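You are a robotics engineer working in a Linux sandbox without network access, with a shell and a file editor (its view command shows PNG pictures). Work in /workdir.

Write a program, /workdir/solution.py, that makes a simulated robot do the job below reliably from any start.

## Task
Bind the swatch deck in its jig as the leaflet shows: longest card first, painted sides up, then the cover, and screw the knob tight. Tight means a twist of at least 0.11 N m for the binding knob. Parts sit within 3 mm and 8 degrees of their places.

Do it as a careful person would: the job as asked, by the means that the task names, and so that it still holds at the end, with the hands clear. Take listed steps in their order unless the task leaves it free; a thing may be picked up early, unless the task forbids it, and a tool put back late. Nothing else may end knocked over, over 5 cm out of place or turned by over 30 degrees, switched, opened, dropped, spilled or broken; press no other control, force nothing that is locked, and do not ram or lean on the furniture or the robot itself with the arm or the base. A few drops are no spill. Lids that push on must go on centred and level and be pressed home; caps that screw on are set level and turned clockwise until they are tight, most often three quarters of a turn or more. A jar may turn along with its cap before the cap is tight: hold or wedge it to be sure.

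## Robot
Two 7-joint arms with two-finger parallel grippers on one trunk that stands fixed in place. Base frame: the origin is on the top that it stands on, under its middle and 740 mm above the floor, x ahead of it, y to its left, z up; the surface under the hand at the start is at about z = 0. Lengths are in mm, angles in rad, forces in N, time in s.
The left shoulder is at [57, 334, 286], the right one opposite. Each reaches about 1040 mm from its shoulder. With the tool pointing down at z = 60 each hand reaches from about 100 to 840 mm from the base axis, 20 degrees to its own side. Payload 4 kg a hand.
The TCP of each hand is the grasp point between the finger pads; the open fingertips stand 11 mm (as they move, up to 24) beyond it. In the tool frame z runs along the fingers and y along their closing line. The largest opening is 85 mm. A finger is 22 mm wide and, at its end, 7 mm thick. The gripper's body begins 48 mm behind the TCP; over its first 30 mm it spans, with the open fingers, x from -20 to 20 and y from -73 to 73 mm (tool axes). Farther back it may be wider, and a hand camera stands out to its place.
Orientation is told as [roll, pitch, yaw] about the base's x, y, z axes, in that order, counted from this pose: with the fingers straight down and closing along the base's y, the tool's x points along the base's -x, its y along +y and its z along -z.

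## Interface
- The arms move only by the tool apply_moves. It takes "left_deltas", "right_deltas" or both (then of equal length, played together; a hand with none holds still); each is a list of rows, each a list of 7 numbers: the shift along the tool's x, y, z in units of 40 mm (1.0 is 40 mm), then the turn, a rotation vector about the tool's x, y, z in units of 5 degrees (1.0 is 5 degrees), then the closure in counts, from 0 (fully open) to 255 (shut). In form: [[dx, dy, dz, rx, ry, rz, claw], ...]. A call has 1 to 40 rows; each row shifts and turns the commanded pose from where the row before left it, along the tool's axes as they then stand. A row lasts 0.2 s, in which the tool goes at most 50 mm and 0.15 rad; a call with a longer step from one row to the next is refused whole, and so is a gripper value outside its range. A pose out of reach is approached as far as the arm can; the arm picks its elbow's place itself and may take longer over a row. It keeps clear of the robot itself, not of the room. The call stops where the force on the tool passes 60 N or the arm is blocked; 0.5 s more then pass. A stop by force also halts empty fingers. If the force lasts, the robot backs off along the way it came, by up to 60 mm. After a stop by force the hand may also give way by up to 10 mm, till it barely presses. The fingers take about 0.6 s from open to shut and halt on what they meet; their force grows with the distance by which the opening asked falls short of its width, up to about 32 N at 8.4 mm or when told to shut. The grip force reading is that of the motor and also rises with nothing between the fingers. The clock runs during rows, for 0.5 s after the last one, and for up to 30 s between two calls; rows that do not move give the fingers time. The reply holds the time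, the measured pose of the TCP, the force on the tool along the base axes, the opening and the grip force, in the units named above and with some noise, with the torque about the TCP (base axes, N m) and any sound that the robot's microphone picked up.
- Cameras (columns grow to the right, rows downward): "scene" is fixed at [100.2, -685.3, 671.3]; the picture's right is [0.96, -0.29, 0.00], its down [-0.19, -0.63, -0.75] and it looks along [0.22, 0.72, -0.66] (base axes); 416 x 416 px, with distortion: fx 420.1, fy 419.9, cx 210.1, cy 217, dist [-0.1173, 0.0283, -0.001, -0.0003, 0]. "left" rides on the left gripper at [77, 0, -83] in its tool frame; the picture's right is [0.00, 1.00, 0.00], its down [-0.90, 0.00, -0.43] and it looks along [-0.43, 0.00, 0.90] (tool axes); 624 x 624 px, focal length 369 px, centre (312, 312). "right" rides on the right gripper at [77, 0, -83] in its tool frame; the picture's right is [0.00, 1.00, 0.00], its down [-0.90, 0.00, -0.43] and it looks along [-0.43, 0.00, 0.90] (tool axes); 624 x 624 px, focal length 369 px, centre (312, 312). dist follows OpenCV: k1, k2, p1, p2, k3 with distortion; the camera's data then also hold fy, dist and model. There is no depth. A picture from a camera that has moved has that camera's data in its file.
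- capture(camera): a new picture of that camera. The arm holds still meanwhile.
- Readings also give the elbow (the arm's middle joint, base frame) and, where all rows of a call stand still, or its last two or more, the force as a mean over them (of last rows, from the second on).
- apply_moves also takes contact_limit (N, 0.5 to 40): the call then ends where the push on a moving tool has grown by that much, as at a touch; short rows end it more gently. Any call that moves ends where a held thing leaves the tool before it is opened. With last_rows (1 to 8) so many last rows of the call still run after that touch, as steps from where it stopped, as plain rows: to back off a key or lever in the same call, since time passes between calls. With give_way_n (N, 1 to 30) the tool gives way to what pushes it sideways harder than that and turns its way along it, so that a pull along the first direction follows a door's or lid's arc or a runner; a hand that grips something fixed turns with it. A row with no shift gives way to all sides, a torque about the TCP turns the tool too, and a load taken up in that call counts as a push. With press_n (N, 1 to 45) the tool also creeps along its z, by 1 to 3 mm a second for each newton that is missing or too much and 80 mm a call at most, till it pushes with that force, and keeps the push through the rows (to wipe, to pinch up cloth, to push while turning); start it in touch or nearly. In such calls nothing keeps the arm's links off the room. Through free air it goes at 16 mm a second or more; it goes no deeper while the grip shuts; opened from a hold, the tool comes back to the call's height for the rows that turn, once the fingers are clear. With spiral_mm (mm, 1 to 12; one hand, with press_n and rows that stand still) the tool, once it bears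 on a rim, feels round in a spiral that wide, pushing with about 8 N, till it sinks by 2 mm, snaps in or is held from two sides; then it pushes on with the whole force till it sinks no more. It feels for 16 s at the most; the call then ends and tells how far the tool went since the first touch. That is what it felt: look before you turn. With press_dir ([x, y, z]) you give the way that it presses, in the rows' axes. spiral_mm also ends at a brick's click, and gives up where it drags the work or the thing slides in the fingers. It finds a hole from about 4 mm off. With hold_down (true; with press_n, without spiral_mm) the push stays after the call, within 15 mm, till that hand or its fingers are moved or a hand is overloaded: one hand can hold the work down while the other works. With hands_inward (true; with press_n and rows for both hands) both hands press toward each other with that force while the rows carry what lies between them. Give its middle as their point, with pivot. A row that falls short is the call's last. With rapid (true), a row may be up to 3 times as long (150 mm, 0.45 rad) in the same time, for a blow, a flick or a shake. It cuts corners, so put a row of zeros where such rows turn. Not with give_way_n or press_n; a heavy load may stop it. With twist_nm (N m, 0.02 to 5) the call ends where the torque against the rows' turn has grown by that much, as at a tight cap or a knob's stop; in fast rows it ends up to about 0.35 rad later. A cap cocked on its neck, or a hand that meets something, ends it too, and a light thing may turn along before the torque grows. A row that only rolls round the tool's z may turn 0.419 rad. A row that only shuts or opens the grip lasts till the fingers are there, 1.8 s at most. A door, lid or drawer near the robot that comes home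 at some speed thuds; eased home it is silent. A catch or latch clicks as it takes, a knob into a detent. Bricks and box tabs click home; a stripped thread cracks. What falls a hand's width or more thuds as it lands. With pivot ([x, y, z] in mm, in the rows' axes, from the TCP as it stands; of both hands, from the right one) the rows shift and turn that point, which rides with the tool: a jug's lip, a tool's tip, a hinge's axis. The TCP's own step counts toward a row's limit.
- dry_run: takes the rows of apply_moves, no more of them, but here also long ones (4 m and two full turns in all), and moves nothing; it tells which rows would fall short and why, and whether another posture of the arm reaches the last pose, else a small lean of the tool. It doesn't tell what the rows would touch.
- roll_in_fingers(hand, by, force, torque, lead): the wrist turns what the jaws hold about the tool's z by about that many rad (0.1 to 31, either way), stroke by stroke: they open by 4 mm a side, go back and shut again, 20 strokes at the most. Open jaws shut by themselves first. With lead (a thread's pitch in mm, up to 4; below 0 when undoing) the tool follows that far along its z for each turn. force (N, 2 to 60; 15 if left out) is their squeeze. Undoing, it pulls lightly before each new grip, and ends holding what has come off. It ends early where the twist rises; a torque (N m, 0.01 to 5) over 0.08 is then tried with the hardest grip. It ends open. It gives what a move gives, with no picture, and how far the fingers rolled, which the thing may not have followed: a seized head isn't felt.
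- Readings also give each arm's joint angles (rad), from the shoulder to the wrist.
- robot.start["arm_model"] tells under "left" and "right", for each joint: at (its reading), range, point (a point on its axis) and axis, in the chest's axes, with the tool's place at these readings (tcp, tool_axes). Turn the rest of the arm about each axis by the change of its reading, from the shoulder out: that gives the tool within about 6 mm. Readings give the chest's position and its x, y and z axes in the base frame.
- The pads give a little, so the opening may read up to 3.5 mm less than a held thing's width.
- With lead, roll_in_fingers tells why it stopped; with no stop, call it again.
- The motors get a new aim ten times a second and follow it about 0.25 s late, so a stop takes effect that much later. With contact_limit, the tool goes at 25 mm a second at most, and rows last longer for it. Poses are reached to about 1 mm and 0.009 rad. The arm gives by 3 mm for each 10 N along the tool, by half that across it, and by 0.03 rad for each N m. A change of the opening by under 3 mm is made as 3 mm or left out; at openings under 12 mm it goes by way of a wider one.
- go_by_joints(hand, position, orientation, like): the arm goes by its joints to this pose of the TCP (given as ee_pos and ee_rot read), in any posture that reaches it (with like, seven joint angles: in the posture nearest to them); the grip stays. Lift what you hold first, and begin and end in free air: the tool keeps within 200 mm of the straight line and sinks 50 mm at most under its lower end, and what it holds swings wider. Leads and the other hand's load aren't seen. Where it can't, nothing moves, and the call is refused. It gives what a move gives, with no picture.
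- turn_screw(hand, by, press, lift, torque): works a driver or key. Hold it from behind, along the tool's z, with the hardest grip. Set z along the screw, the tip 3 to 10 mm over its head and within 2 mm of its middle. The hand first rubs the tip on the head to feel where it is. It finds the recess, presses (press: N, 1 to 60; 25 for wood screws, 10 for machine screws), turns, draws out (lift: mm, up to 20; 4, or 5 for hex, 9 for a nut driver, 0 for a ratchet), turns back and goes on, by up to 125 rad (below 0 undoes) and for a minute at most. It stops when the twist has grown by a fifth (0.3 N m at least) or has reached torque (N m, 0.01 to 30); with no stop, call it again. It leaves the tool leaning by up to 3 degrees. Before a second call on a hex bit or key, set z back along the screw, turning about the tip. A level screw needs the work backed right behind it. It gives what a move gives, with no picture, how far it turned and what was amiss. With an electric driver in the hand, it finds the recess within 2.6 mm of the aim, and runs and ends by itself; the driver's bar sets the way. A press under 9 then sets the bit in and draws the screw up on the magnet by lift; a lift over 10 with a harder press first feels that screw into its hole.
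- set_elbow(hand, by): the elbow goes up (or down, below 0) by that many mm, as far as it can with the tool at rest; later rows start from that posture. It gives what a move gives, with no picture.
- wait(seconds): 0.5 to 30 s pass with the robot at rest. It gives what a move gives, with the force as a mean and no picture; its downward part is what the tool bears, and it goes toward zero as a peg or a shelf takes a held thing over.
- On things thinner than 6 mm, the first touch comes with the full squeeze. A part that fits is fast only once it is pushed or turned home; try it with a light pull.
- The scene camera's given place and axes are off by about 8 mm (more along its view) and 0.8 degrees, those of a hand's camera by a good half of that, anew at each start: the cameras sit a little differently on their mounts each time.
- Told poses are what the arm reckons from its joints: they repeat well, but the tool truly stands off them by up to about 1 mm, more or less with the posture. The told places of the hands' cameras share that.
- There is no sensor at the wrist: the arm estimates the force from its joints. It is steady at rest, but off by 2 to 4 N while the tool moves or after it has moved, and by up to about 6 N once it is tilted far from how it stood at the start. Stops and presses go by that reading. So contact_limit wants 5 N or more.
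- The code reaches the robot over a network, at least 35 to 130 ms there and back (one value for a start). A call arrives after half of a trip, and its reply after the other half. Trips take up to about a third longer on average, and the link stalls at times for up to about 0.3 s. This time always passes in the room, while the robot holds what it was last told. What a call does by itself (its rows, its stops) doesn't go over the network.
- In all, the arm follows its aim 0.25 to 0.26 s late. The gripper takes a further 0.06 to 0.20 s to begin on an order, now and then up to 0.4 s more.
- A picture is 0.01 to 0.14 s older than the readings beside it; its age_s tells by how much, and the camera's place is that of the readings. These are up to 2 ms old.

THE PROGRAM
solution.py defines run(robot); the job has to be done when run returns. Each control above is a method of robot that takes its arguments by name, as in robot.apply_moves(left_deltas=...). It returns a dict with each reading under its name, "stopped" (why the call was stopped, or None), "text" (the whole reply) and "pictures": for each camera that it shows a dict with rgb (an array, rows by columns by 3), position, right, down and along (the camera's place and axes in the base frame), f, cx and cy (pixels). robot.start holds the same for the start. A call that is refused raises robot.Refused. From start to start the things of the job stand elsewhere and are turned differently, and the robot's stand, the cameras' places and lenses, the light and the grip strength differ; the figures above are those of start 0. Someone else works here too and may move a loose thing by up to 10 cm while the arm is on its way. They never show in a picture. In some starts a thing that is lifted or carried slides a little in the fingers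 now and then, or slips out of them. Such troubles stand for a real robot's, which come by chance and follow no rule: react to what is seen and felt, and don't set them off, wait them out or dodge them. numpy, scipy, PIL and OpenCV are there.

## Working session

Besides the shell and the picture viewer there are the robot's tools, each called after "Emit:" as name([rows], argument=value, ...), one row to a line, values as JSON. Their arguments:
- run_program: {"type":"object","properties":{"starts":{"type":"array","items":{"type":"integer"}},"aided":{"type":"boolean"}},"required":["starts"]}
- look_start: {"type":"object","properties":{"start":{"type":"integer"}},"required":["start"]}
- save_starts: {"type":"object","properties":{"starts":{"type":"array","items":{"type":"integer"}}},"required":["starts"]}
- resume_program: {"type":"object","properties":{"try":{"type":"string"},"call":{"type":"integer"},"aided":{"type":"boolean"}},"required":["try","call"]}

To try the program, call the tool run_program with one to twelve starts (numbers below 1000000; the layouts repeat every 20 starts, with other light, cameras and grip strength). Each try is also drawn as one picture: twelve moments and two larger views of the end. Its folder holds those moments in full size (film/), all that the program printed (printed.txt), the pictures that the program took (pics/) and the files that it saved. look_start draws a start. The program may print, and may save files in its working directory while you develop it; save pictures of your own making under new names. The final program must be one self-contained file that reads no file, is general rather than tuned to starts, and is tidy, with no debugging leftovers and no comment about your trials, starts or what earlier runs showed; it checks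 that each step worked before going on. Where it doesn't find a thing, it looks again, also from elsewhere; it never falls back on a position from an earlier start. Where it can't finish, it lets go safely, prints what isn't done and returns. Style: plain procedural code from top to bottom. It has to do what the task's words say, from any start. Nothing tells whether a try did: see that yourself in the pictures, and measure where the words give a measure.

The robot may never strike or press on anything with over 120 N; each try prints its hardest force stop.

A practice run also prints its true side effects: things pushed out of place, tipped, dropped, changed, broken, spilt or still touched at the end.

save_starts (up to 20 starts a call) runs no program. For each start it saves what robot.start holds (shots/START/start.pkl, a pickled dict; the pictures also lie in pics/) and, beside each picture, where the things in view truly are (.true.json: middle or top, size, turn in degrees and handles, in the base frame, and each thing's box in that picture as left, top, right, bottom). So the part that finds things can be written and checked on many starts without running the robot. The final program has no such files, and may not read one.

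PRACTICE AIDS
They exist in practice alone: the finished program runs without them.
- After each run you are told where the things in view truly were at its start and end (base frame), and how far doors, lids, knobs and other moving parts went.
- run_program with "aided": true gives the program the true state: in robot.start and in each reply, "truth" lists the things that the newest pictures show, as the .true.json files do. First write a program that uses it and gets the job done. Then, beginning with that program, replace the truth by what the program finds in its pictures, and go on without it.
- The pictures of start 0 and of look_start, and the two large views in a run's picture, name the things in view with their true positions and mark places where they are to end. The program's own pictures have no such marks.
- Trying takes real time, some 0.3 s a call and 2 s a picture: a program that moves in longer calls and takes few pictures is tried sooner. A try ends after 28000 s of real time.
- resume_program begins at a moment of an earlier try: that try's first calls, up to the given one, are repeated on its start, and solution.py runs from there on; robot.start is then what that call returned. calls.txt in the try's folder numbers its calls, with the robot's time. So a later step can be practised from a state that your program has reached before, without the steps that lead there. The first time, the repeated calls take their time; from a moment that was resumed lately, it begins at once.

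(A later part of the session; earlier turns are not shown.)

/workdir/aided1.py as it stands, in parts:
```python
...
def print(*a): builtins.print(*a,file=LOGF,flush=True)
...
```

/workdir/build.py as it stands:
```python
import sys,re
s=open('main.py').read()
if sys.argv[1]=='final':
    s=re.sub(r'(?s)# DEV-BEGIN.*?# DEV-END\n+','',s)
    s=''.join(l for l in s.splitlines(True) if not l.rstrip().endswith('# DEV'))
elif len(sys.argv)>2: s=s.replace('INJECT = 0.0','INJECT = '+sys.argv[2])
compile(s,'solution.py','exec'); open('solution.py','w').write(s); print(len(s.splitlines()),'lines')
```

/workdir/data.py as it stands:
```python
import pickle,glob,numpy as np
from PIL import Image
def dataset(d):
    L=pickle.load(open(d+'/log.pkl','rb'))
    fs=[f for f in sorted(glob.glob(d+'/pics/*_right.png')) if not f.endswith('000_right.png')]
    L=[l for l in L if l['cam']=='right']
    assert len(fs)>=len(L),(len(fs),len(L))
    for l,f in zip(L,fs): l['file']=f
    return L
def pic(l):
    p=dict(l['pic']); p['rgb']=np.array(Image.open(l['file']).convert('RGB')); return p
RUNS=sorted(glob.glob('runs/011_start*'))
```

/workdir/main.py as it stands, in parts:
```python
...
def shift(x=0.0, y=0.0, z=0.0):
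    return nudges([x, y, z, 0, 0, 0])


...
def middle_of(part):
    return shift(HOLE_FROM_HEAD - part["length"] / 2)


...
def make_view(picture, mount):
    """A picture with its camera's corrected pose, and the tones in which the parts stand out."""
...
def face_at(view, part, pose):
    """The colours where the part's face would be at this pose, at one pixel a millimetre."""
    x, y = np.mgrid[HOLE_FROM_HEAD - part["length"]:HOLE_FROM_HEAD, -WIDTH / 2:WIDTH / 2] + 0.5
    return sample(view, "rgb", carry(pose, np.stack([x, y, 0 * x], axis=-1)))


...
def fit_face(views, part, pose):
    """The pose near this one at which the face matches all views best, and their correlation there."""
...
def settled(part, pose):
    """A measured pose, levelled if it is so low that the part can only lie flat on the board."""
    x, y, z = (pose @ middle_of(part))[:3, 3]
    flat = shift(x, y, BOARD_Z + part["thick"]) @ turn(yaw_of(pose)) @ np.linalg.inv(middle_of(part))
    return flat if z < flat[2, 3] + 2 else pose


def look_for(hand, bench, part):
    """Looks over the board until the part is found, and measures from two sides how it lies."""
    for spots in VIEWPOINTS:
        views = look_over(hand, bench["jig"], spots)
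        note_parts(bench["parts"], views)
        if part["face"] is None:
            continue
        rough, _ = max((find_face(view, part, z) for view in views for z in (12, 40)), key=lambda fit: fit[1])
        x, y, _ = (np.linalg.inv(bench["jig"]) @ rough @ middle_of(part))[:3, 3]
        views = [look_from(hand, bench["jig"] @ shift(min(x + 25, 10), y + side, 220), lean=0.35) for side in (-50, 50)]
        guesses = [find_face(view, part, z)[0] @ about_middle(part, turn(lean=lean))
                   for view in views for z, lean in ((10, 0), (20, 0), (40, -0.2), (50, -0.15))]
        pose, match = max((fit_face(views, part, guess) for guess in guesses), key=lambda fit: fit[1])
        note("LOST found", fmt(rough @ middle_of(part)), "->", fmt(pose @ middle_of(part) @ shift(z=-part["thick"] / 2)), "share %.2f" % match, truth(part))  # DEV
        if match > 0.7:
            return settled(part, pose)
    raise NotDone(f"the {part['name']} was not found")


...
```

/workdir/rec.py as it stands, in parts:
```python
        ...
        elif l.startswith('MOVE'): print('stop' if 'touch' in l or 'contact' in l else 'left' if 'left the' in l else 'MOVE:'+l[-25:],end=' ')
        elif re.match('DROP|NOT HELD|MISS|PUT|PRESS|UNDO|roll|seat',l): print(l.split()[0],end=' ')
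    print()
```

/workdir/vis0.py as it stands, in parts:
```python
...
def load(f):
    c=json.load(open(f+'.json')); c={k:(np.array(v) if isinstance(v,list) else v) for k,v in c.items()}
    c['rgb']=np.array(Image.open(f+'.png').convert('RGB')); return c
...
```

Emit:
run_program(starts=[100,101,102,103,104,105,106,107], aided=true)

```text
start 100: the program ran to its end; ended at 1079 s after 592 calls; force stops 0; side effects: none; picture: runs/066_start100/film.png
truly, at the start (base frame, mm): umber swatch card middle [404.0, 77.0, 15.0], turned -90.0 degrees; sienna swatch card middle [304.0, -157.0, 15.0], turned -90.0 degrees; sap swatch card middle [412.0, -289.0, 15.0], turned -90.0 degrees; leaf swatch card middle [416.0, 209.0, 15.0], turned -90.0 degrees; viridian swatch card middle [420.0, -91.0, 15.0], turned -90.0 degrees; cerulean swatch card middle [424.0, -223.0, 15.0], turned -90.0 degrees; ultramarine swatch card middle [284.0, 143.0, 15.0], turned -90.0 degrees; violet swatch card middle [432.0, 143.0, 15.0], turned -90.0 degrees; rose swatch card middle [276.0, -223.0, 15.0], turned -90.0 degrees; alizarin swatch card middle [272.0, -91.0, 15.0], turned -90.0 degrees; burnt orange swatch card middle [268.0, 209.0, 15.0], turned -90.0 degrees; gold swatch card middle [264.0, -289.0, 15.0], turned -90.0 degrees; lemon swatch card middle [452.0, -157.0, 15.0], turned -90.0 degrees; deck cover middle [257.0, 77.0, 16.0], turned -90.0 degrees; binding knob middle [491.0, 25.0, 15.0], turned 166.0 degrees; deck back middle [348.0, -7.0, 37.0], turned -90.0 degrees
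truly, at the end (base frame, mm): umber swatch card middle [352.0, -7.0, 23.0], turned -90.0 degrees; sienna swatch card middle [356.0, -7.0, 25.0], turned -91.0 degrees; sap swatch card middle [360.0, -7.0, 27.0], turned -91.0 degrees; leaf swatch card middle [363.0, -7.0, 29.0], turned -91.0 degrees; viridian swatch card middle [367.0, -7.0, 31.0], turned -90.0 degrees; cerulean swatch card middle [372.0, -7.0, 33.0], turned -90.0 degrees; ultramarine swatch card middle [375.0, -7.0, 35.0], turned -90.0 degrees; violet swatch card middle [380.0, -7.0, 37.0], turned -90.0 degrees; rose swatch card middle [384.0, -7.0, 39.0], turned -90.0 degrees; alizarin swatch card middle [388.0, -7.0, 41.0], turned -90.0 degrees; burnt orange swatch card middle [392.0, -7.0, 43.0], turned -90.0 degrees; gold swatch card middle [389.0, -56.0, 7.0], turned 86.0 degrees; lemon swatch card middle [400.0, -7.0, 45.0], turned -90.0 degrees; deck cover middle [404.0, -7.0, 47.0], turned -90.0 degrees; binding knob middle [425.0, -7.0, 57.0], turned -136.0 degrees; deck back middle [348.0, -7.0, 37.0], turned -90.0 degrees
The deck is bound and the knob is tight.

start 101: the program ran to its end; ended at 390 s after 274 calls; force stops 0; side effects: none; picture: runs/066_start101/film.png
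truly, at the start (base frame, mm): umber swatch card middle [304.0, 127.0, 15.0], turned -90.0 degrees; sienna swatch card middle [204.0, -107.0, 15.0], turned -90.0 degrees; sap swatch card middle [312.0, -239.0, 15.0], turned -90.0 degrees; leaf swatch card middle [316.0, 259.0, 15.0], turned -90.0 degrees; viridian swatch card middle [320.0, -41.0, 15.0], turned -90.0 degrees; cerulean swatch card middle [324.0, -173.0, 15.0], turned -90.0 degrees; ultramarine swatch card middle [184.0, 193.0, 15.0], turned -90.0 degrees; violet swatch card middle [332.0, 193.0, 15.0], turned -90.0 degrees; rose swatch card middle [176.0, -173.0, 15.0], turned -90.0 degrees; alizarin swatch card middle [172.0, -41.0, 15.0], turned -90.0 degrees; burnt orange swatch card middle [168.0, 259.0, 15.0], turned -90.0 degrees; gold swatch card middle [164.0, -239.0, 15.0], turned -90.0 degrees; lemon swatch card middle [352.0, -107.0, 15.0], turned -90.0 degrees; deck cover middle [157.0, 127.0, 16.0], turned -90.0 degrees; binding knob middle [346.0, 84.0, 15.0], turned 0.0 degrees; swatch leaflet middle [522.0, 19.0, 133.0], turned -90.0 degrees
truly, at the end (base frame, mm): umber swatch card middle [252.0, 42.0, 23.0], turned -90.0 degrees; sienna swatch card middle [256.0, 43.0, 25.0], turned -89.0 degrees; sap swatch card middle [260.0, 43.0, 27.0], turned -90.0 degrees; leaf swatch card middle [264.0, 43.0, 29.0], turned -89.0 degrees; viridian swatch card middle [268.0, 43.0, 31.0], turned -89.0 degrees; cerulean swatch card middle [273.0, 43.0, 33.0], turned -89.0 degrees; ultramarine swatch card middle [276.0, 43.0, 35.0], turned -90.0 degrees; violet swatch card middle [290.0, 73.0, 32.0], turned -107.0 degrees; rose swatch card middle [176.0, -173.0, 15.0], turned -90.0 degrees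; alizarin swatch card middle [172.0, -41.0, 15.0], turned -90.0 degrees; burnt orange swatch card middle [168.0, 259.0, 15.0], turned -90.0 degrees; gold swatch card middle [164.0, -239.0, 15.0], turned -90.0 degrees; lemon swatch card middle [352.0, -107.0, 15.0], turned -90.0 degrees; deck cover middle [157.0, 127.0, 16.0], turned -90.0 degrees; binding knob middle [346.0, 84.0, 15.0], turned -1.0 degrees; swatch leaflet middle [522.0, 19.0, 133.0], turned -90.0 degrees
Not done: the 114 mm card was not found. Not fitted: 114 mm card, 106 mm card, 98 mm card, 90 mm card, 82 mm card, 74 mm card, cover, knob.

start 102: the program ran to its end; ended at 301 s after 227 calls; force stops 0; side effects: none; picture: runs/066_start102/film.png
truly, at the start (base frame, mm): umber swatch card middle [354.0, 127.0, 15.0], turned -90.0 degrees; sienna swatch card middle [254.0, -107.0, 15.0], turned -90.0 degrees; sap swatch card middle [362.0, -239.0, 15.0], turned -90.0 degrees; leaf swatch card middle [366.0, 259.0, 15.0], turned -90.0 degrees; viridian swatch card middle [370.0, -41.0, 15.0], turned -90.0 degrees; cerulean swatch card middle [374.0, -173.0, 15.0], turned -90.0 degrees; ultramarine swatch card middle [234.0, 193.0, 15.0], turned -90.0 degrees; violet swatch card middle [382.0, 193.0, 15.0], turned -90.0 degrees; rose swatch card middle [226.0, -173.0, 15.0], turned -90.0 degrees; alizarin swatch card middle [222.0, -41.0, 15.0], turned -90.0 degrees; burnt orange swatch card middle [218.0, 259.0, 15.0], turned -90.0 degrees; gold swatch card middle [214.0, -239.0, 15.0], turned -90.0 degrees; lemon swatch card middle [402.0, -107.0, 15.0], turned -90.0 degrees; deck cover middle [207.0, 127.0, 16.0], turned -90.0 degrees; binding knob middle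 [429.0, 43.0, 15.0], turned 90.0 degrees; swatch leaflet middle [574.0, 27.0, 133.0], turned -88.0 degrees
truly, at the end (base frame, mm): umber swatch card middle [302.0, 45.0, 23.0], turned -91.0 degrees; sienna swatch card middle [306.0, 43.0, 25.0], turned -90.0 degrees; sap swatch card middle [310.0, 43.0, 27.0], turned -90.0 degrees; leaf swatch card middle [315.0, 42.0, 29.0], turned -89.0 degrees; viridian swatch card middle [317.0, 43.0, 31.0], turned -90.0 degrees; cerulean swatch card middle [322.0, 43.0, 33.0], turned -90.0 degrees; ultramarine swatch card middle [316.0, 95.0, 7.0], turned 91.0 degrees; violet swatch card middle [382.0, 193.0, 15.0], turned -90.0 degrees; rose swatch card middle [226.0, -173.0, 15.0], turned -90.0 degrees; alizarin swatch card middle [222.0, -41.0, 15.0], turned -90.0 degrees; burnt orange swatch card middle [218.0, 259.0, 15.0], turned -90.0 degrees; gold swatch card middle [214.0, -239.0, 15.0], turned -90.0 degrees; lemon swatch card middle [402.0, -107.0, 15.0], turned -90.0 degrees; deck cover middle [207.0, 127.0, 16.0], turned -90.0 degrees; binding knob middle [429.0, 43.0, 15.0], turned 90.0 degrees; deck back middle [298.0, 44.0, 37.0], turned -91.0 degrees
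Not done: the 122 mm card lies where the fingers cannot get hold of it. Not fitted: 122 mm card, 114 mm card, 106 mm card, 98 mm card, 90 mm card, 82 mm card, 74 mm card, cover, knob.

start 103: the program ran to its end; ended at 213 s after 147 calls; force stops 0; side effects: none; picture: runs/066_start103/film.png
truly, at the start (base frame, mm): umber swatch card middle [354.0, -23.0, 15.0], turned -90.0 degrees; sienna swatch card middle [254.0, -257.0, 15.0], turned -90.0 degrees; sap swatch card middle [362.0, -389.0, 15.0], turned -90.0 degrees; leaf swatch card middle [366.0, 109.0, 15.0], turned -90.0 degrees; viridian swatch card middle [370.0, -191.0, 15.0], turned -90.0 degrees; cerulean swatch card middle [374.0, -323.0, 15.0], turned -90.0 degrees; ultramarine swatch card middle [234.0, 43.0, 15.0], turned -90.0 degrees; violet swatch card middle [382.0, 43.0, 15.0], turned -90.0 degrees; rose swatch card middle [226.0, -323.0, 15.0], turned -90.0 degrees; alizarin swatch card middle [222.0, -191.0, 15.0], turned -90.0 degrees; burnt orange swatch card middle [218.0, 109.0, 15.0], turned -90.0 degrees; gold swatch card middle [214.0, -389.0, 15.0], turned -90.0 degrees; lemon swatch card middle [402.0, -257.0, 15.0], turned -90.0 degrees; deck cover middle [207.0, -23.0, 16.0], turned -90.0 degrees; binding knob middle [434.0, -128.0, 15.0], turned -142.0 degrees; swatch leaflet middle [576.0, -175.0, 133.0], turned -90.0 degrees
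truly, at the end (base frame, mm): umber swatch card middle [302.0, -105.0, 23.0], turned -91.0 degrees; sienna swatch card middle [306.0, -107.0, 25.0], turned -90.0 degrees; sap swatch card middle [344.0, -287.0, 7.0], turned -92.0 degrees; leaf swatch card middle [366.0, 109.0, 15.0], turned -90.0 degrees; viridian swatch card middle [370.0, -191.0, 15.0], turned -90.0 degrees; cerulean swatch card middle [374.0, -323.0, 15.0], turned -90.0 degrees; ultramarine swatch card middle [234.0, 43.0, 15.0], turned -90.0 degrees; violet swatch card middle [382.0, 43.0, 15.0], turned -90.0 degrees; rose swatch card middle [226.0, -323.0, 15.0], turned -90.0 degrees; alizarin swatch card middle [222.0, -191.0, 15.0], turned -90.0 degrees; burnt orange swatch card middle [218.0, 109.0, 15.0], turned -90.0 degrees; gold swatch card middle [214.0, -389.0, 15.0], turned -90.0 degrees; lemon swatch card middle [401.0, -286.0, 9.0], turned 88.0 degrees; deck cover middle [207.0, -23.0, 16.0], turned -90.0 degrees; binding knob middle [434.0, -128.0, 15.0], turned -142.0 degrees; swatch leaflet middle [576.0, -175.0, 133.0], turned -90.0 degrees
Not done: the 154 mm card lies where the fingers cannot get hold of it. Not fitted: 154 mm card, 146 mm card, 138 mm card, 130 mm card, 122 mm card, 114 mm card, 106 mm card, 98 mm card, 90 mm card, 82 mm card, 74 mm card, cover, knob.

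start 104: the program ran to its end; ended at 1309 s after 770 calls; force stops 0; side effects: none; picture: runs/066_start104/film.png
truly, at the start (base frame, mm): umber swatch card middle [404.0, 127.0, 15.0], turned -90.0 degrees; sienna swatch card middle [304.0, -107.0, 15.0], turned -90.0 degrees; sap swatch card middle [412.0, -239.0, 15.0], turned -90.0 degrees; leaf swatch card middle [416.0, 259.0, 15.0], turned -90.0 degrees; viridian swatch card middle [420.0, -41.0, 15.0], turned -90.0 degrees; cerulean swatch card middle [424.0, -173.0, 15.0], turned -90.0 degrees; ultramarine swatch card middle [284.0, 193.0, 15.0], turned -90.0 degrees; violet swatch card middle [432.0, 193.0, 15.0], turned -90.0 degrees; rose swatch card middle [276.0, -173.0, 15.0], turned -90.0 degrees; alizarin swatch card middle [272.0, -41.0, 15.0], turned -90.0 degrees; burnt orange swatch card middle [268.0, 259.0, 15.0], turned -90.0 degrees; gold swatch card middle [264.0, -239.0, 15.0], turned -90.0 degrees; lemon swatch card middle [452.0, -107.0, 15.0], turned -90.0 degrees; deck cover middle [257.0, 127.0, 16.0], turned -90.0 degrees; binding knob middle [466.0, 50.0, 15.0], turned -122.0 degrees; swatch leaflet middle [625.0, 10.0, 133.0], turned -90.0 degrees
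truly, at the end (base frame, mm): umber swatch card middle [351.0, 44.0, 23.0], turned -90.0 degrees; sienna swatch card middle [355.0, 44.0, 25.0], turned -90.0 degrees; sap swatch card middle [359.0, 44.0, 27.0], turned -90.0 degrees; leaf swatch card middle [364.0, 43.0, 29.0], turned -90.0 degrees; viridian swatch card middle [367.0, 44.0, 31.0], turned -90.0 degrees; cerulean swatch card middle [371.0, 44.0, 33.0], turned -90.0 degrees; ultramarine swatch card middle [375.0, 44.0, 35.0], turned -90.0 degrees; violet swatch card middle [380.0, 43.0, 37.0], turned -90.0 degrees; rose swatch card middle [383.0, 43.0, 39.0], turned -90.0 degrees; alizarin swatch card middle [387.0, 43.0, 41.0], turned -90.0 degrees; burnt orange swatch card middle [392.0, 44.0, 43.0], turned -90.0 degrees; gold swatch card middle [396.0, 44.0, 45.0], turned -90.0 degrees; lemon swatch card middle [400.0, 44.0, 47.0], turned -90.0 degrees; deck cover middle [404.0, 44.0, 49.0], turned -90.0 degrees; binding knob middle [424.0, 43.0, 59.0], turned 101.0 degrees; deck back middle [347.0, 44.0, 37.0], turned -90.0 degrees
The deck is bound and the knob is tight.

start 105: the program ran to its end; ended at 357 s after 225 calls; force stops 0; side effects: none; picture: runs/066_start105/film.png
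truly, at the start (base frame, mm): umber swatch card middle [404.0, 27.0, 15.0], turned -90.0 degrees; sienna swatch card middle [304.0, -207.0, 15.0], turned -90.0 degrees; sap swatch card middle [412.0, -339.0, 15.0], turned -90.0 degrees; leaf swatch card middle [416.0, 159.0, 15.0], turned -90.0 degrees; viridian swatch card middle [420.0, -141.0, 15.0], turned -90.0 degrees; cerulean swatch card middle [424.0, -273.0, 15.0], turned -90.0 degrees; ultramarine swatch card middle [284.0, 93.0, 15.0], turned -90.0 degrees; violet swatch card middle [432.0, 93.0, 15.0], turned -90.0 degrees; rose swatch card middle [276.0, -273.0, 15.0], turned -90.0 degrees; alizarin swatch card middle [272.0, -141.0, 15.0], turned -90.0 degrees; burnt orange swatch card middle [268.0, 159.0, 15.0], turned -90.0 degrees; gold swatch card middle [264.0, -339.0, 15.0], turned -90.0 degrees; lemon swatch card middle [452.0, -207.0, 15.0], turned -90.0 degrees; deck cover middle [257.0, 27.0, 16.0], turned -90.0 degrees; binding knob middle [479.0, -57.0, 15.0], turned 90.0 degrees; swatch leaflet middle [620.0, -80.0, 133.0], turned -90.0 degrees
truly, at the end (base frame, mm): umber swatch card middle [352.0, -56.0, 23.0], turned -90.0 degrees; sienna swatch card middle [356.0, -56.0, 25.0], turned -90.0 degrees; sap swatch card middle [360.0, -56.0, 27.0], turned -90.0 degrees; leaf swatch card middle [364.0, -56.0, 29.0], turned -91.0 degrees; viridian swatch card middle [368.0, -56.0, 31.0], turned -90.0 degrees; cerulean swatch card middle [343.0, -168.0, 7.0], turned -90.0 degrees; ultramarine swatch card middle [284.0, 93.0, 15.0], turned -90.0 degrees; violet swatch card middle [432.0, 93.0, 15.0], turned -90.0 degrees; rose swatch card middle [276.0, -273.0, 15.0], turned -90.0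 degrees; alizarin swatch card middle [272.0, -141.0, 15.0], turned -90.0 degrees; burnt orange swatch card middle [268.0, 159.0, 15.0], turned -90.0 degrees; gold swatch card middle [264.0, -339.0, 15.0], turned -90.0 degrees; lemon swatch card middle [449.0, -198.0, 15.0], turned -89.0 degrees; deck cover middle [257.0, 27.0, 16.0], turned -90.0 degrees; binding knob middle [479.0, -57.0, 15.0], turned 90.0 degrees; deck back middle [348.0, -57.0, 37.0], turned -90.0 degrees
Not done: the 130 mm card was not found. Not fitted: 130 mm card, 122 mm card, 114 mm card, 106 mm card, 98 mm card, 90 mm card, 82 mm card, 74 mm card, cover, knob.

start 106: the program ran to its end; ended at 119 s after 81 calls; force stops 0; side effects: none; picture: runs/066_start106/film.png
truly, at the start (base frame, mm): umber swatch card middle [354.0, -23.0, 15.0], turned -90.0 degrees; sienna swatch card middle [254.0, -257.0, 15.0], turned -90.0 degrees; sap swatch card middle [362.0, -389.0, 15.0], turned -90.0 degrees; leaf swatch card middle [366.0, 109.0, 15.0], turned -90.0 degrees; viridian swatch card middle [370.0, -191.0, 15.0], turned -90.0 degrees; cerulean swatch card middle [374.0, -323.0, 15.0], turned -90.0 degrees; ultramarine swatch card middle [234.0, 43.0, 15.0], turned -90.0 degrees; violet swatch card middle [382.0, 43.0, 15.0], turned -90.0 degrees; rose swatch card middle [226.0, -323.0, 15.0], turned -90.0 degrees; alizarin swatch card middle [222.0, -191.0, 15.0], turned -90.0 degrees; burnt orange swatch card middle [218.0, 109.0, 15.0], turned -90.0 degrees; gold swatch card middle [214.0, -389.0, 15.0], turned -90.0 degrees; lemon swatch card middle [402.0, -257.0, 15.0], turned -90.0 degrees; deck cover middle [207.0, -23.0, 16.0], turned -90.0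 degrees; binding knob middle [421.0, -136.0, 15.0], turned -30.0 degrees; swatch leaflet middle [570.0, -130.0, 133.0], turned -90.0 degrees
truly, at the end (base frame, mm): umber swatch card middle [302.0, -106.0, 23.0], turned -91.0 degrees; sienna swatch card middle [300.0, -159.0, 13.0], turned 87.0 degrees; sap swatch card middle [362.0, -389.0, 15.0], turned -90.0 degrees; leaf swatch card middle [366.0, 109.0, 15.0], turned -90.0 degrees; viridian swatch card middle [370.0, -191.0, 15.0], turned -90.0 degrees; cerulean swatch card middle [374.0, -323.0, 15.0], turned -90.0 degrees; ultramarine swatch card middle [234.0, 43.0, 15.0], turned -90.0 degrees; violet swatch card middle [382.0, 43.0, 15.0], turned -90.0 degrees; rose swatch card middle [226.0, -323.0, 15.0], turned -90.0 degrees; alizarin swatch card middle [222.0, -191.0, 15.0], turned -90.0 degrees; burnt orange swatch card middle [218.0, 109.0, 15.0], turned -90.0 degrees; gold swatch card middle [214.0, -389.0, 15.0], turned -90.0 degrees; lemon swatch card middle [402.0, -257.0, 15.0], turned -90.0 degrees; deck cover middle [207.0, -23.0, 16.0], turned -90.0 degrees; binding knob middle [421.0, -136.0, 15.0], turned -30.0 degrees; deck back middle [298.0, -107.0, 37.0], turned -90.0 degrees
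Not done: the 162 mm card lies where the fingers cannot get hold of it. Not fitted: 162 mm card, 154 mm card, 146 mm card, 138 mm card, 130 mm card, 122 mm card, 114 mm card, 106 mm card, 98 mm card, 90 mm card, 82 mm card, 74 mm card, cover, knob.

start 107: the program ran to its end; ended at 834 s after 529 calls; force stops 0; side effects: none; picture: runs/066_start107/film.png
truly, at the start (base frame, mm): umber swatch card middle [404.0, 77.0, 15.0], turned -90.0 degrees; sienna swatch card middle [304.0, -157.0, 15.0], turned -90.0 degrees; sap swatch card middle [412.0, -289.0, 15.0], turned -90.0 degrees; leaf swatch card middle [416.0, 209.0, 15.0], turned -90.0 degrees; viridian swatch card middle [420.0, -91.0, 15.0], turned -90.0 degrees; cerulean swatch card middle [424.0, -223.0, 15.0], turned -90.0 degrees; ultramarine swatch card middle [284.0, 143.0, 15.0], turned -90.0 degrees; violet swatch card middle [432.0, 143.0, 15.0], turned -90.0 degrees; rose swatch card middle [276.0, -223.0, 15.0], turned -90.0 degrees; alizarin swatch card middle [272.0, -91.0, 15.0], turned -90.0 degrees; burnt orange swatch card middle [268.0, 209.0, 15.0], turned -90.0 degrees; gold swatch card middle [264.0, -289.0, 15.0], turned -90.0 degrees; lemon swatch card middle [452.0, -157.0, 15.0], turned -90.0 degrees; deck cover middle [257.0, 77.0, 16.0], turned -90.0 degrees; binding knob middle [479.0, -7.0, 15.0], turned 90.0 degrees; swatch leaflet middle [623.0, -23.0, 133.0], turned -89.0 degrees
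truly, at the end (base frame, mm): umber swatch card middle [351.0, -7.0, 23.0], turned -90.0 degrees; sienna swatch card middle [356.0, -7.0, 25.0], turned -90.0 degrees; sap swatch card middle [360.0, -7.0, 27.0], turned -90.0 degrees; leaf swatch card middle [363.0, -7.0, 29.0], turned -91.0 degrees; viridian swatch card middle [367.0, -7.0, 31.0], turned -91.0 degrees; cerulean swatch card middle [371.0, -7.0, 33.0], turned -91.0 degrees; ultramarine swatch card middle [375.0, -7.0, 35.0], turned -91.0 degrees; violet swatch card middle [379.0, -7.0, 37.0], turned -91.0 degrees; rose swatch card middle [383.0, -7.0, 39.0], turned -90.0 degrees; alizarin swatch card middle [387.0, -7.0, 41.0], turned -90.0 degrees; burnt orange swatch card middle [391.0, -7.0, 43.0], turned -90.0 degrees; gold swatch card middle [395.0, -7.0, 45.0], turned -90.0 degrees; lemon swatch card middle [399.0, -7.0, 47.0], turned -90.0 degrees; deck cover middle [404.0, -7.0, 49.0], turned -90.0 degrees; binding knob middle [424.0, -7.0, 59.0], turned -47.0 degrees; deck back middle [347.0, -8.0, 37.0], turned -90.0 degrees
The deck is bound and the knob is tight.
```

```bash
cd /workdir; sed -i "s/DROP|NOT HELD|MISS|PUT|PRESS|UNDO|roll|seat/DROP|NOT HELD|MISS|PUT|PRESS|UNDO|PUSH|RELAY/" rec.py; python3 rec.py 066 | cut -c1-520; grep -A12 "===== 82 mm" runs/066_start100/log.txt | cut -c1-220
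```

```text
##### 066_start100 The deck is bound and the knob is tight.
170 m: DROP NOT FOUND(387,56,12.1 r14 p-0 y-0 sh0.95 err -2.6 1.2 0.1 tilt14) G(3.5,74,20) RELAY w34.7 PUT G(8,0,0) w36 
122 m: DROP NOT FOUND(345,40,7.3 r0 p-0 y0 sh0.99 err -1.7 1.7 0.3 tilt0) PUSH MOVE:far along as the tool got FOUND(213,39,7.1 r-0 p0 y0 sh0.99 err -1.8 0.6 0.1 tilt0) G(3.5,-4.9,20) w36 
98 mm: DROP NOT FOUND(301,-68,11.7 r-13 p0 y2 sh0.96 err -1.9 0.3 -0.3 tilt14) SHOVE(22.6,12.9 aside 0) FOUND(301,-82,15.1 r-0 p0 y1 sh0.95 err -2.6 1.2 0.1 tilt0) G(8,0,0) w35.6 
90 mm: DROP NOT FOUND(307,136,15.0 r0 p0 y-0 sh0.91 err -2.2 1.4 -0.0 tilt0) G(8,0,0) w36 
82 mm: DROP NOT FOUND(394,-6,43.0 r-1 p-0 y1 sh0.72 err 5.0 50.4 36.0 tilt180) 

##### 066_start101 Not done: the 114 mm card was not found. Not fitted: 114 mm card, 106 mm card, 98 mm card, 90 mm card, 82 mm c
138 m: DROP NOT FOUND(273,31,45.2 r3 p-12 y-1 sh0.91 err 0.1 -2.1 -0.8 tilt12) G(8,0,0) w35.9 
130 m: DROP NOT 
114 m: DROP NOT FOUND(172,-174,14.7 r0 p0 y0 sh0.58 err -118.1 -247.0 -17.3 tilt68) FOUND(534,204,25.8 r-3 p7 y10 sh0.19 err 243.8 131.0 -6.2 tilt68) FOUND(340,378,53.6 r23 p16 y58 sh0.14 err 50.2 305.0 21.6 tilt68) 
##### 066_start102 Not done: the 122 mm card lies where the fingers cannot get hold of it. Not fitted: 122 mm card, 114 mm card, 
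146 m: DROP NOT 
138 m: DROP NOT FOUND(327,27,45.9 r2 p-12 y-1 sh0.97 err 0.6 -0.5 -0.1 tilt13) G(8,0,0) w36 
122 m: DROP NOT FOUND(318,43,31.8 r-1 p-1 y0 sh0.71 err 2.1 -51.9 24.8 tilt180) 
##### 066_start103 e the fingers cannot get hold of it. Not fitted: 154 mm card, 146 mm card, 138 mm card, 130 mm card, 122 mm ca
162 m: DROP NOT FOUND(302,-120,41.6 r2 p-12 y-1 sh0.90 err -0.6 -0.8 -0.4 tilt12) G(8,0,0) w35.9 
154 m: DROP NOT FOUND(344,-286,6.2 r-1 p1 y-1 sh0.91 err -0.5 0.6 -0.8 tilt0) 
##### 066_start104 The deck is bound and the knob is tight.
162 m: DROP NOT 
154 m: DROP NOT FOUND(407,-223,12.6 r-17 p-0 y-0 sh0.92 err -1.6 -0.3 -0.4 tilt19) SHOVE(15.4,16.8 aside 0) FOUND(407,-229,14.5 r-23 p-0 y-0 sh0.90 err -1.6 -0.6 0.5 tilt24) SHOVE(10.2,23.0 aside 0) FOUND(408,-232,15.1 r0 p1 y0 sh0.96 err -1.4 -0.1 0.1 tilt0) G(8,0,0) w36.1 
146 m: DROP NOT FOUND(373,79,17.1 r-40 p1 y3 sh0.97 err -0.9 -1.2 -0.9 tilt40) PUSH FOUND(216,77,6.4 r0 p1 y6 sh0.80 err -0.8 -1.2 -0.6 tilt0) G(3.5,0,20) w36.1 MOVE:far along as the tool got MOVE:far along as the tool got PRESS 
114 m: DROP NOT FOUND(400,101,10.7 r13 p-0 y0 sh0.93 err -1.1 -0.1 -0.3 tilt13) SHOVE(-25.9,12.5 aside -13) FOUND(400,114,12.1 r20 p0 y-0 sh0.88 err -1.3 -0.3 -1.9 tilt21) SHOVE(-13.2,20.2 aside -13) FOUND(400,120,14.4 r-0 p0 y0 sh0.96 err -1.1 -0.8 -0.6 tilt0) G(8,0,0) w36.1 
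106 m: DROP NOT FOUND(382,38,49.1 r1 p-12 y-0 sh0.85 err -0.9 -0.7 0.1 tilt12) G(8,0,0) w36.1 
90 mm: DROP NOT FOUND(363,87,6.5 r-0 p0 y3 sh0.97 err -1.9 0.2 -0.5 tilt0) PUSH MOVE:far along as the tool got FOUND(343,87,6.3 r-1 p0 y2 sh0.96 err -1.2 -0.1 -0.7 tilt0) PUSH MOVE:far along as the tool got FOUND(391,42,39.5 r-2 p-1 y1 sh0.69 err 173.8 -41.5 32.5 tilt0) MOVE:9] [0.3, -0.6, -1.8] None FOUND(216,83,6.9 r-0 p-0 y4 sh0.96 err -1.3 -0.8 -0.1 tilt0) G(3.5,0,20) w36.1 
82 mm: DROP NOT 
cover: DROP NOT FOUND(396,48,52.5 r0 p-10 y-0 sh0.80 err -0.3 -0.4 -0.5 tilt9) G(7,0,8) w36.1 

##### 066_start105 Not done: the 130 mm card was not found. Not fitted: 130 mm card, 122 mm card, 114 mm card, 106 mm card, 98 mm
130 m: DROP NOT FOUND(404,-182,12.8 r-16 p0 y1 sh0.94 err 0.4 -0.2 0.8 tilt17) PUSH MOVE:far along as the tool got FOUND(344,-169,7.5 r-0 p-0 y-0 sh0.62 err 0.9 -1.1 0.5 tilt0) FOUND(633,82,49.0 r-0 p-9 y-15 sh0.53 err 289.7 250.3 42.0 tilt0) FOUND(224,53,50.5 r-3 p-20 y-82 sh0.53 err -118.6 220.8 43.5 tilt0) 
##### 066_start106  cannot get hold of it. Not fitted: 162 mm card, 154 mm card, 146 mm card, 138 mm card, 130 mm card, 122 mm ca
162 m: DROP NOT FOUND(297,-105,21.8 r0 p0 y-1 sh0.85 err -2.7 53.8 8.8 tilt164) 
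##### 066_start107 The deck is bound and the knob is tight.
162 m: DROP NOT FOUND(352,-23,41.0 r3 p-12 y0 sh0.86 err 0.6 -0.1 -1.0 tilt12) G(8,0,0) w35.5 
146 m: DROP NOT 
98 mm: DROP NOT FOUND(378,-14,48.3 r-0 p-10 y0 sh0.98 err 1.1 0.2 -0.7 tilt10) G(8,0,0) w35.5 
82 mm: DROP NOT FOUND(336,-136,11.6 r-14 p-0 y-2 sh0.94 err 1.2 -0.4 -0.4 tilt15) SHOVE(20.1,13.8 aside 0) FOUND(337,-143,12.9 r-18 p-0 y-1 sh0.94 err 0.8 -0.7 -0.1 tilt19) SHOVE(13.9,17.9 aside 0) FOUND(337,-149,15.4 r0 p-1 y0 sh0.95 err 0.9 -0.3 0.4 tilt0) G(8,0,0) w35.9 

===== 82 mm card t 678.0
grasp depth 8.0 aside 0.0 lean 8
  pic 88 t 682.3
lying [ 291.48 -288.4    16.62] rpy [-0.    0.01  0.09] score 1.00 share 1.00 TRUE [264.0, -289.0, 15.0] yaw -90.0 tilt 0 z [14.0, 16.0]
grip 36.0 27.6 short by -0.1
DROP at [375.7 -31.3  90.2]
  pic 89 t 696.8
NOT HELD 0.0 TRUE [389.0, -56.0, 7.0] yaw 86.0 tilt 180 z [6.0, 8.0]
  pic 90 t 702.2
stacked 43.0 0.50 49.4 0.43 TRUE [389.0, -56.0, 7.0] yaw 86.0 tilt 180 z [6.0, 8.0]
  pic 91 t 704.8
stacked 43.0 0.48 49.4 0.37 TRUE [389.0, -56.0, 7.0] yaw 86.0 tilt 180 z [6.0, 8.0]
  pic 92 t 708.5
```

```bash
cd /workdir && cat > t19.py <<'E'
import glob,re,pickle,numpy as np,os,main as M
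from data import dataset,pic
from scipy.spatial.transform import Rotation as R
f=lambda s:[float(x) for x in re.findall(r'-?\d+\.?\d*',s)]
out=[]
for r in sorted(glob.glob('runs/*')):
    if int(r[5:8])<36 or not os.path.exists(r+'/states.pkl') or not os.path.exists(r+'/log.pkl'): continue
    if 'LOST found' not in open(r+'/log.txt').read(): continue
    try: L=dataset(r)
    except AssertionError: continue
    st=pickle.load(open(r+'/states.pkl','rb')); last=[]
    for l in open(r+'/log.txt'):
        if l.startswith('====='): tag=l[6:].split(' t ')[0].strip()
        elif l.startswith('  pic'): last.append(int(l.split()[1]))
        elif l.startswith('LOST found') and tag in st:
            mount,bench,_=pickle.loads(st[tag]); part=[p for p in bench['parts'] if p['name']==tag][0]
            a=f(l.split('->')[1].split('share')[0]); sh=f(l.split('share')[1])[0]
            t=f(l.split('TRUE')[1]) if 'TRUE' in l else None
            mid=M.shift(*a[:3]); mid[:3,:3]=R.from_euler('xyz',a[3:6],degrees=True).as_matrix()
            pose=mid@M.shift(z=part['thick']/2)@np.linalg.inv(M.middle_of(part))
            ok=None if t is None else np.linalg.norm(np.array(a[:3])-t[:3])<6
            out.append(dict(run=r,tag=tag,pose=pose,share=sh,ok=ok,pics=[L[i] for i in last[-2:]],mount=mount,bench=bench))
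pickle.dump(out,open('lost2.pkl','wb')); print(len(out))
E
python3 t19.py; cat > t20.py <<'E'
import pickle,numpy as np,main as M
from data import pic
D=pickle.load(open('lost2.pkl','rb'))
def paint(face):
    c=np.log(np.median(face[-62:-36,6:-6],axis=(0,1))+30); return c-0.75*c.mean()
rows=[]
for d in D:
    if d['share']<0.55: continue
    parts=[p for p in d['bench']['parts'] if p['face'] is not None]; part=[p for p in parts if p['name']==d['tag']]
    if not part: continue
    part=part[0]
    views=[M.make_view(pic(l),d['mount']) for l in d['pics']]
    c=np.mean([paint(M.face_at(v,part,d['pose'])) for v in views],axis=0)
    dist={p['name']:np.linalg.norm(paint(p['face'])-c) for p in parts}
    own=dist.pop(part['name']); o=min(dist,key=dist.get)
    rows.append((d['ok'],round(own-dist[o],2),d['run'][5:],d['tag'][:5],d['share'],round(own,2),o[:5]))
for r in sorted([r for r in rows if r[0] is not False and r[0] is not np.False_],key=lambda r:-r[1])[:12]: print(r)
print()
for r in [r for r in rows if r[0] is False or r[0] is np.False_]: print(r)
print(len(rows))
E
python3 t20.py
```

```text
139
(np.True_, np.float32(0.36), '061_start90', '82 mm', 0.97, np.float32(0.4), '170 m')
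(np.True_, np.float32(0.34), '066_start104', '90 mm', 0.96, np.float32(0.41), '74 mm')
(np.True_, np.float32(0.23), '062_start91', 'cover', 0.94, np.float32(0.29), '170 m')
(np.True_, np.float32(0.22), '061_start90', '82 mm', 0.98, np.float32(0.29), '162 m')
(np.True_, np.float32(0.22), '062_start91', 'cover', 0.94, np.float32(0.29), '170 m')
(np.True_, np.float32(0.21), '059_start90', '82 mm', 0.97, np.float32(0.29), '162 m')
(np.True_, np.float32(0.21), '059_start90', '82 mm', 0.98, np.float32(0.29), '162 m')
(np.True_, np.float32(0.21), '059_start90', '82 mm', 0.98, np.float32(0.29), '162 m')
(np.True_, np.float32(0.21), '059_start90', '82 mm', 0.97, np.float32(0.29), '162 m')
(np.True_, np.float32(0.21), '059_start90', '82 mm', 0.98, np.float32(0.29), '162 m')
(np.True_, np.float32(0.21), '059_start90', '82 mm', 0.98, np.float32(0.29), '162 m')
(np.True_, np.float32(0.21), '061_start90', '82 mm', 0.98, np.float32(0.3), '162 m')

(np.False_, np.float32(0.22), '036_start50', '122 m', 0.6, np.float32(0.25), '114 m')
(np.False_, np.float32(0.19), '036_start50', '122 m', 0.61, np.float32(0.25), '114 m')
(np.False_, np.float32(0.15), '066_start100', '82 mm', 0.72, np.float32(0.23), '90 mm')
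(np.False_, np.float32(0.13), '066_start101', '114 m', 0.58, np.float32(0.15), '106 m')
(np.False_, np.float32(0.08), '066_start102', '122 m', 0.71, np.float32(0.2), '130 m')
(np.False_, np.float32(0.29), '066_start104', '90 mm', 0.69, np.float32(0.43), '98 mm')
(np.False_, np.float32(0.07), '066_start106', '162 m', 0.85, np.float32(0.09), '170 m')
131
```

```bash
cd /workdir && cat > t21.py <<'E'
import pickle,numpy as np,main as M
from data import pic
from PIL import Image
D=pickle.load(open('lost2.pkl','rb'))
sel=[d for d in D if d['run'][5:] in('061_start90','062_start91')][:6:2]+[d for d in D if d['ok'] is not None and not d['ok'] and d['share']>0.68]
im=np.zeros((len(sel)*175,17*40,3),np.uint8)
for k,d in enumerate(sel):
    parts=d['bench']['parts']; part=[p for p in parts if p['name']==d['tag']][0]
    fs=[p['face'] for p in parts]+[M.face_at(M.make_view(pic(l),d['mount']),part,d['pose']) for l in d['pics']]
    for i,f in enumerate(fs): im[k*175+170-len(f):k*175+170,(i+(i>13))*40:(i+(i>13))*40+36]=f
    print(d['run'],d['tag'])
Image.fromarray(im).save('m.png')
E
python3 t21.py
```

```text
runs/061_start90 82 mm card
runs/061_start90 82 mm card
runs/062_start91 cover
runs/066_start100 82 mm card
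runs/066_start102 122 mm card
runs/066_start104 90 mm card
runs/066_start106 162 mm card
```

View /workdir/m.png

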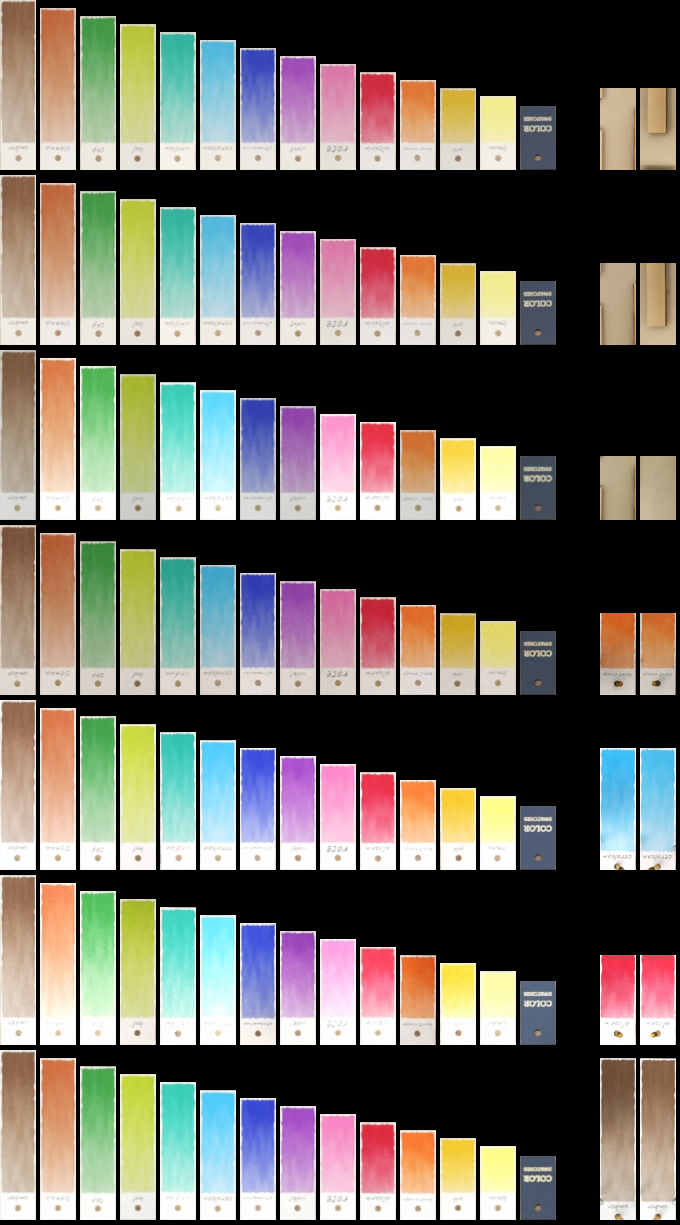

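```bash
cd /workdir && sed -i 's/for l,f in zip(L,fs): l/for l,f in zip(L,fs[len(fs)-len(L):]): l/' data.py && python3 t19.py && for v in "face[6:30,6:-6]" "face[6:-34,6:-6]"; do for k in 0.75 1.0 0.5; do sed -i "s/    c=np.log.*/    c=np.log(np.median($v,axis=(0,1))+30); return c-$k*c.mean()/; s/\[:12\]/[:4]/" t20.py; echo "== $v $k"; python3 t20.py | sed 's/np.float32//g;s/np.//g'; done; done 2>&1 | cut -c1-100
```

```text
139
== face[6:30,6:-6] 0.75
(True_, (0.36), '066_start104', '90 mm', 0.96, (0.48), '162 m')
(True_, (0.09), '066_start104', '146 m', 0.8, (0.26), '82 mm')
(True_, (0.05), '066_start104', '90 mm', 0.96, (0.24), '162 m')
(True_, (0.01), '036_start49', '130 m', 0.94, (0.21), '138 m')

(False_, (0.55), '036_start50', '122 m', 0.6, (0.61), '114 m')
(False_, (0.53), '036_start50', '122 m', 0.61, (0.61), '114 m')
(False_, (0.25), '066_start100', '82 mm', 0.72, (0.33), '90 mm')
(False_, (0.22), '066_start101', '114 m', 0.58, (0.29), '106 m')
(False_, (0.42), '066_start102', '122 m', 0.71, (0.5), '130 m')
(False_, (0.62), '066_start104', '90 mm', 0.69, (0.66), '98 mm')
(False_, (0.23), '066_start106', '162 m', 0.85, (0.28), '170 m')
131
== face[6:30,6:-6] 1.0
(True_, (0.32), '066_start104', '90 mm', 0.96, (0.44), '162 m')
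(True_, (0.05), '066_start104', '146 m', 0.8, (0.21), '82 mm')
(True_, (0.02), '066_start104', '90 mm', 0.96, (0.21), '162 m')
(True_, (-0.0), '063_start51', '82 mm', 0.97, (0.12), '146 m')

(False_, (0.56), '036_start50', '122 m', 0.6, (0.6), '114 m')
(False_, (0.57), '036_start50', '122 m', 0.61, (0.6), '114 m')
(False_, (0.25), '066_start100', '82 mm', 0.72, (0.33), '90 mm')
(False_, (0.23), '066_start101', '114 m', 0.58, (0.29), '106 m')
(False_, (0.41), '066_start102', '122 m', 0.71, (0.49), '130 m')
(False_, (0.62), '066_start104', '90 mm', 0.69, (0.65), '98 mm')
(False_, (0.26), '066_start106', '162 m', 0.85, (0.26), '170 m')
131
== face[6:30,6:-6] 0.5
(True_, (0.44), '066_start104', '90 mm', 0.96, (0.58), '162 m')
(True_, (0.19), '066_start104', '146 m', 0.8, (0.37), '82 mm')
(True_, (0.11), '066_start104', '90 mm', 0.96, (0.31), '162 m')
(True_, (0.07), '037_start49', '130 m', 0.95, (0.27), '138 m')

(False_, (0.53), '036_start50', '122 m', 0.6, (0.62), '114 m')
(False_, (0.47), '036_start50', '122 m', 0.61, (0.61), '114 m')
(False_, (0.25), '066_start100', '82 mm', 0.72, (0.34), '90 mm')
(False_, (0.2), '066_start101', '114 m', 0.58, (0.31), '106 m')
(False_, (0.43), '066_start102', '122 m', 0.71, (0.54), '130 m')
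(False_, (0.62), '066_start104', '90 mm', 0.69, (0.67), '98 mm')
(False_, (0.24), '066_start106', '162 m', 0.85, (0.34), '170 m')
131
== face[6:-34,6:-6] 0.75
(True_, (0.36), '066_start104', '90 mm', 0.96, (0.43), '162 m')
(True_, (0.24), '066_start104', '146 m', 0.8, (0.26), '74 mm')
(True_, (0.09), '061_start90', '82 mm', 0.97, (0.2), '146 m')
(True_, (0.04), '037_start49', '130 m', 0.95, (0.2), '138 m')

(False_, (0.35), '036_start50', '122 m', 0.6, (0.4), '114 m')
(False_, (0.33), '036_start50', '122 m', 0.61, (0.4), '114 m')
(False_, (0.21), '066_start100', '82 mm', 0.72, (0.25), '90 mm')
(False_, (0.19), '066_start101', '114 m', 0.58, (0.21), '106 m')
(False_, (0.17), '066_start102', '122 m', 0.71, (0.33), '130 m')
(False_, (0.43), '066_start104', '90 mm', 0.69, (0.52), '98 mm')
(False_, (0.13), '066_start106', '162 m', 0.85, (0.18), '170 m')
131
== face[6:-34,6:-6] 1.0
(True_, (0.33), '066_start104', '90 mm', 0.96, (0.4), '162 m')
(True_, (0.22), '066_start104', '146 m', 0.8, (0.23), '74 mm')
(True_, (0.09), '061_start90', '82 mm', 0.97, (0.19), '146 m')
(True_, (0.03), '063_start51', '82 mm', 0.97, (0.12), '146 m')

(False_, (0.37), '036_start50', '122 m', 0.6, (0.4), '114 m')
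(False_, (0.38), '036_start50', '122 m', 0.61, (0.4), '114 m')
(False_, (0.24), '066_start100', '82 mm', 0.72, (0.25), '90 mm')
(False_, (0.2), '066_start101', '114 m', 0.58, (0.21), '106 m')
(False_, (0.18), '066_start102', '122 m', 0.71, (0.32), '130 m')
(False_, (0.43), '066_start104', '90 mm', 0.69, (0.52), '98 mm')
(False_, (0.16), '066_start106', '162 m', 0.85, (0.17), '170 m')
131
== face[6:-34,6:-6] 0.5
(True_, (0.45), '066_start104', '90 mm', 0.96, (0.52), '162 m')
(True_, (0.32), '066_start104', '146 m', 0.8, (0.33), '74 mm')
(True_, (0.11), '061_start90', '82 mm', 0.97, (0.24), '146 m')
(True_, (0.09), '037_start49', '130 m', 0.95, (0.27), '138 m')

(False_, (0.32), '036_start50', '122 m', 0.6, (0.41), '114 m')
(False_, (0.26), '036_start50', '122 m', 0.61, (0.4), '114 m')
(False_, (0.18), '066_start100', '82 mm', 0.72, (0.26), '90 mm')
(False_, (0.18), '066_start101', '114 m', 0.58, (0.22), '106 m')
(False_, (0.17), '066_start102', '122 m', 0.71, (0.33), '138 m')
(False_, (0.42), '066_start104', '90 mm', 0.69, (0.54), '98 mm')
(False_, (0.11), '066_start106', '162 m', 0.85, (0.21), '170 m')
131
```

```bash
cd /workdir && cat > t20.py <<'E'
import pickle,numpy as np,main as M
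from data import pic
from multiprocessing import Pool
D=pickle.load(open('lost2.pkl','rb'))
def paint(face):
    c=np.log(np.median(face[6:30,6:-6],axis=(0,1))+30); return c-c.mean()
def job(d):
    if d['share']<0.65: return
    parts=d['bench']['parts']; i=[p['name'] for p in parts].index(d['tag']); part,prev=parts[i],parts[i-1]
    if part['face'] is None or i==0: return
    views=[M.make_view(pic(l),d['mount']) for l in d['pics']]
    c=np.mean([paint(M.face_at(v,part,d['pose'])) for v in views],axis=0)
    return (None if d['ok'] is None else bool(d['ok']),round(float(np.linalg.norm(paint(part['face'])-c)-np.linalg.norm(paint(prev['face'])-c)),2),round(float(M.fit_face(views,prev,d['pose'])[1]-d['share']),2),d['run'][5:],d['tag'][:5],d['share'])
rows=[r for r in Pool(4).map(job,D) if r]
for k in (1,2):
    for r in sorted([r for r in rows if r[0] is not False],key=lambda r:-r[k])[:5]: print(r)
    print()
for r in rows:
    if r[0] is False: print(r)
print(len(rows))
E
python3 t20.py
```

```text
(True, -0.01, -0.28, '036_start49', '130 m', 0.94)
(True, -0.01, -0.29, '036_start49', '130 m', 0.95)
(True, -0.01, -0.29, '036_start49', '130 m', 0.95)
(True, -0.01, -0.29, '036_start49', '130 m', 0.95)
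(True, -0.01, -0.28, '036_start49', '130 m', 0.94)

(None, -0.48, -0.19, '041_start52', '90 mm', 0.94)
(True, -0.25, -0.21, '036_start50', '162 m', 0.94)
(True, -0.23, -0.21, '066_start103', '162 m', 0.9)
(True, -0.25, -0.23, '036_start49', '162 m', 0.97)
(True, -0.25, -0.23, '036_start50', '162 m', 0.93)

(False, 0.25, 0.2, '066_start100', '82 mm', 0.72)
(False, 0.41, -0.01, '066_start102', '122 m', 0.71)
(False, 0.62, 0.24, '066_start104', '90 mm', 0.69)
(False, 0.26, 0.05, '066_start106', '162 m', 0.85)
126
```

```bash
cd /workdir && python3 - <<'E'
s=open('main.py').read()
s=s.replace('''        if match > 0.7:
            return settled(part, pose)
''','''        # The cards look much alike, so the one on top of the stack must match clearly worse.
        rival = fit_face(views, bench["top_part"], pose)[1] if "face" in bench["top_part"] else 0
        if match > max(0.7, rival + 0.1):
            return settled(part, pose)
''')
open('main.py','w').write(s)
E
cp main.py main_v14.py; python3 build.py dev; grep -n "^INJECT" solution.py
```

```text
1207 lines
68:INJECT = 0.0
```

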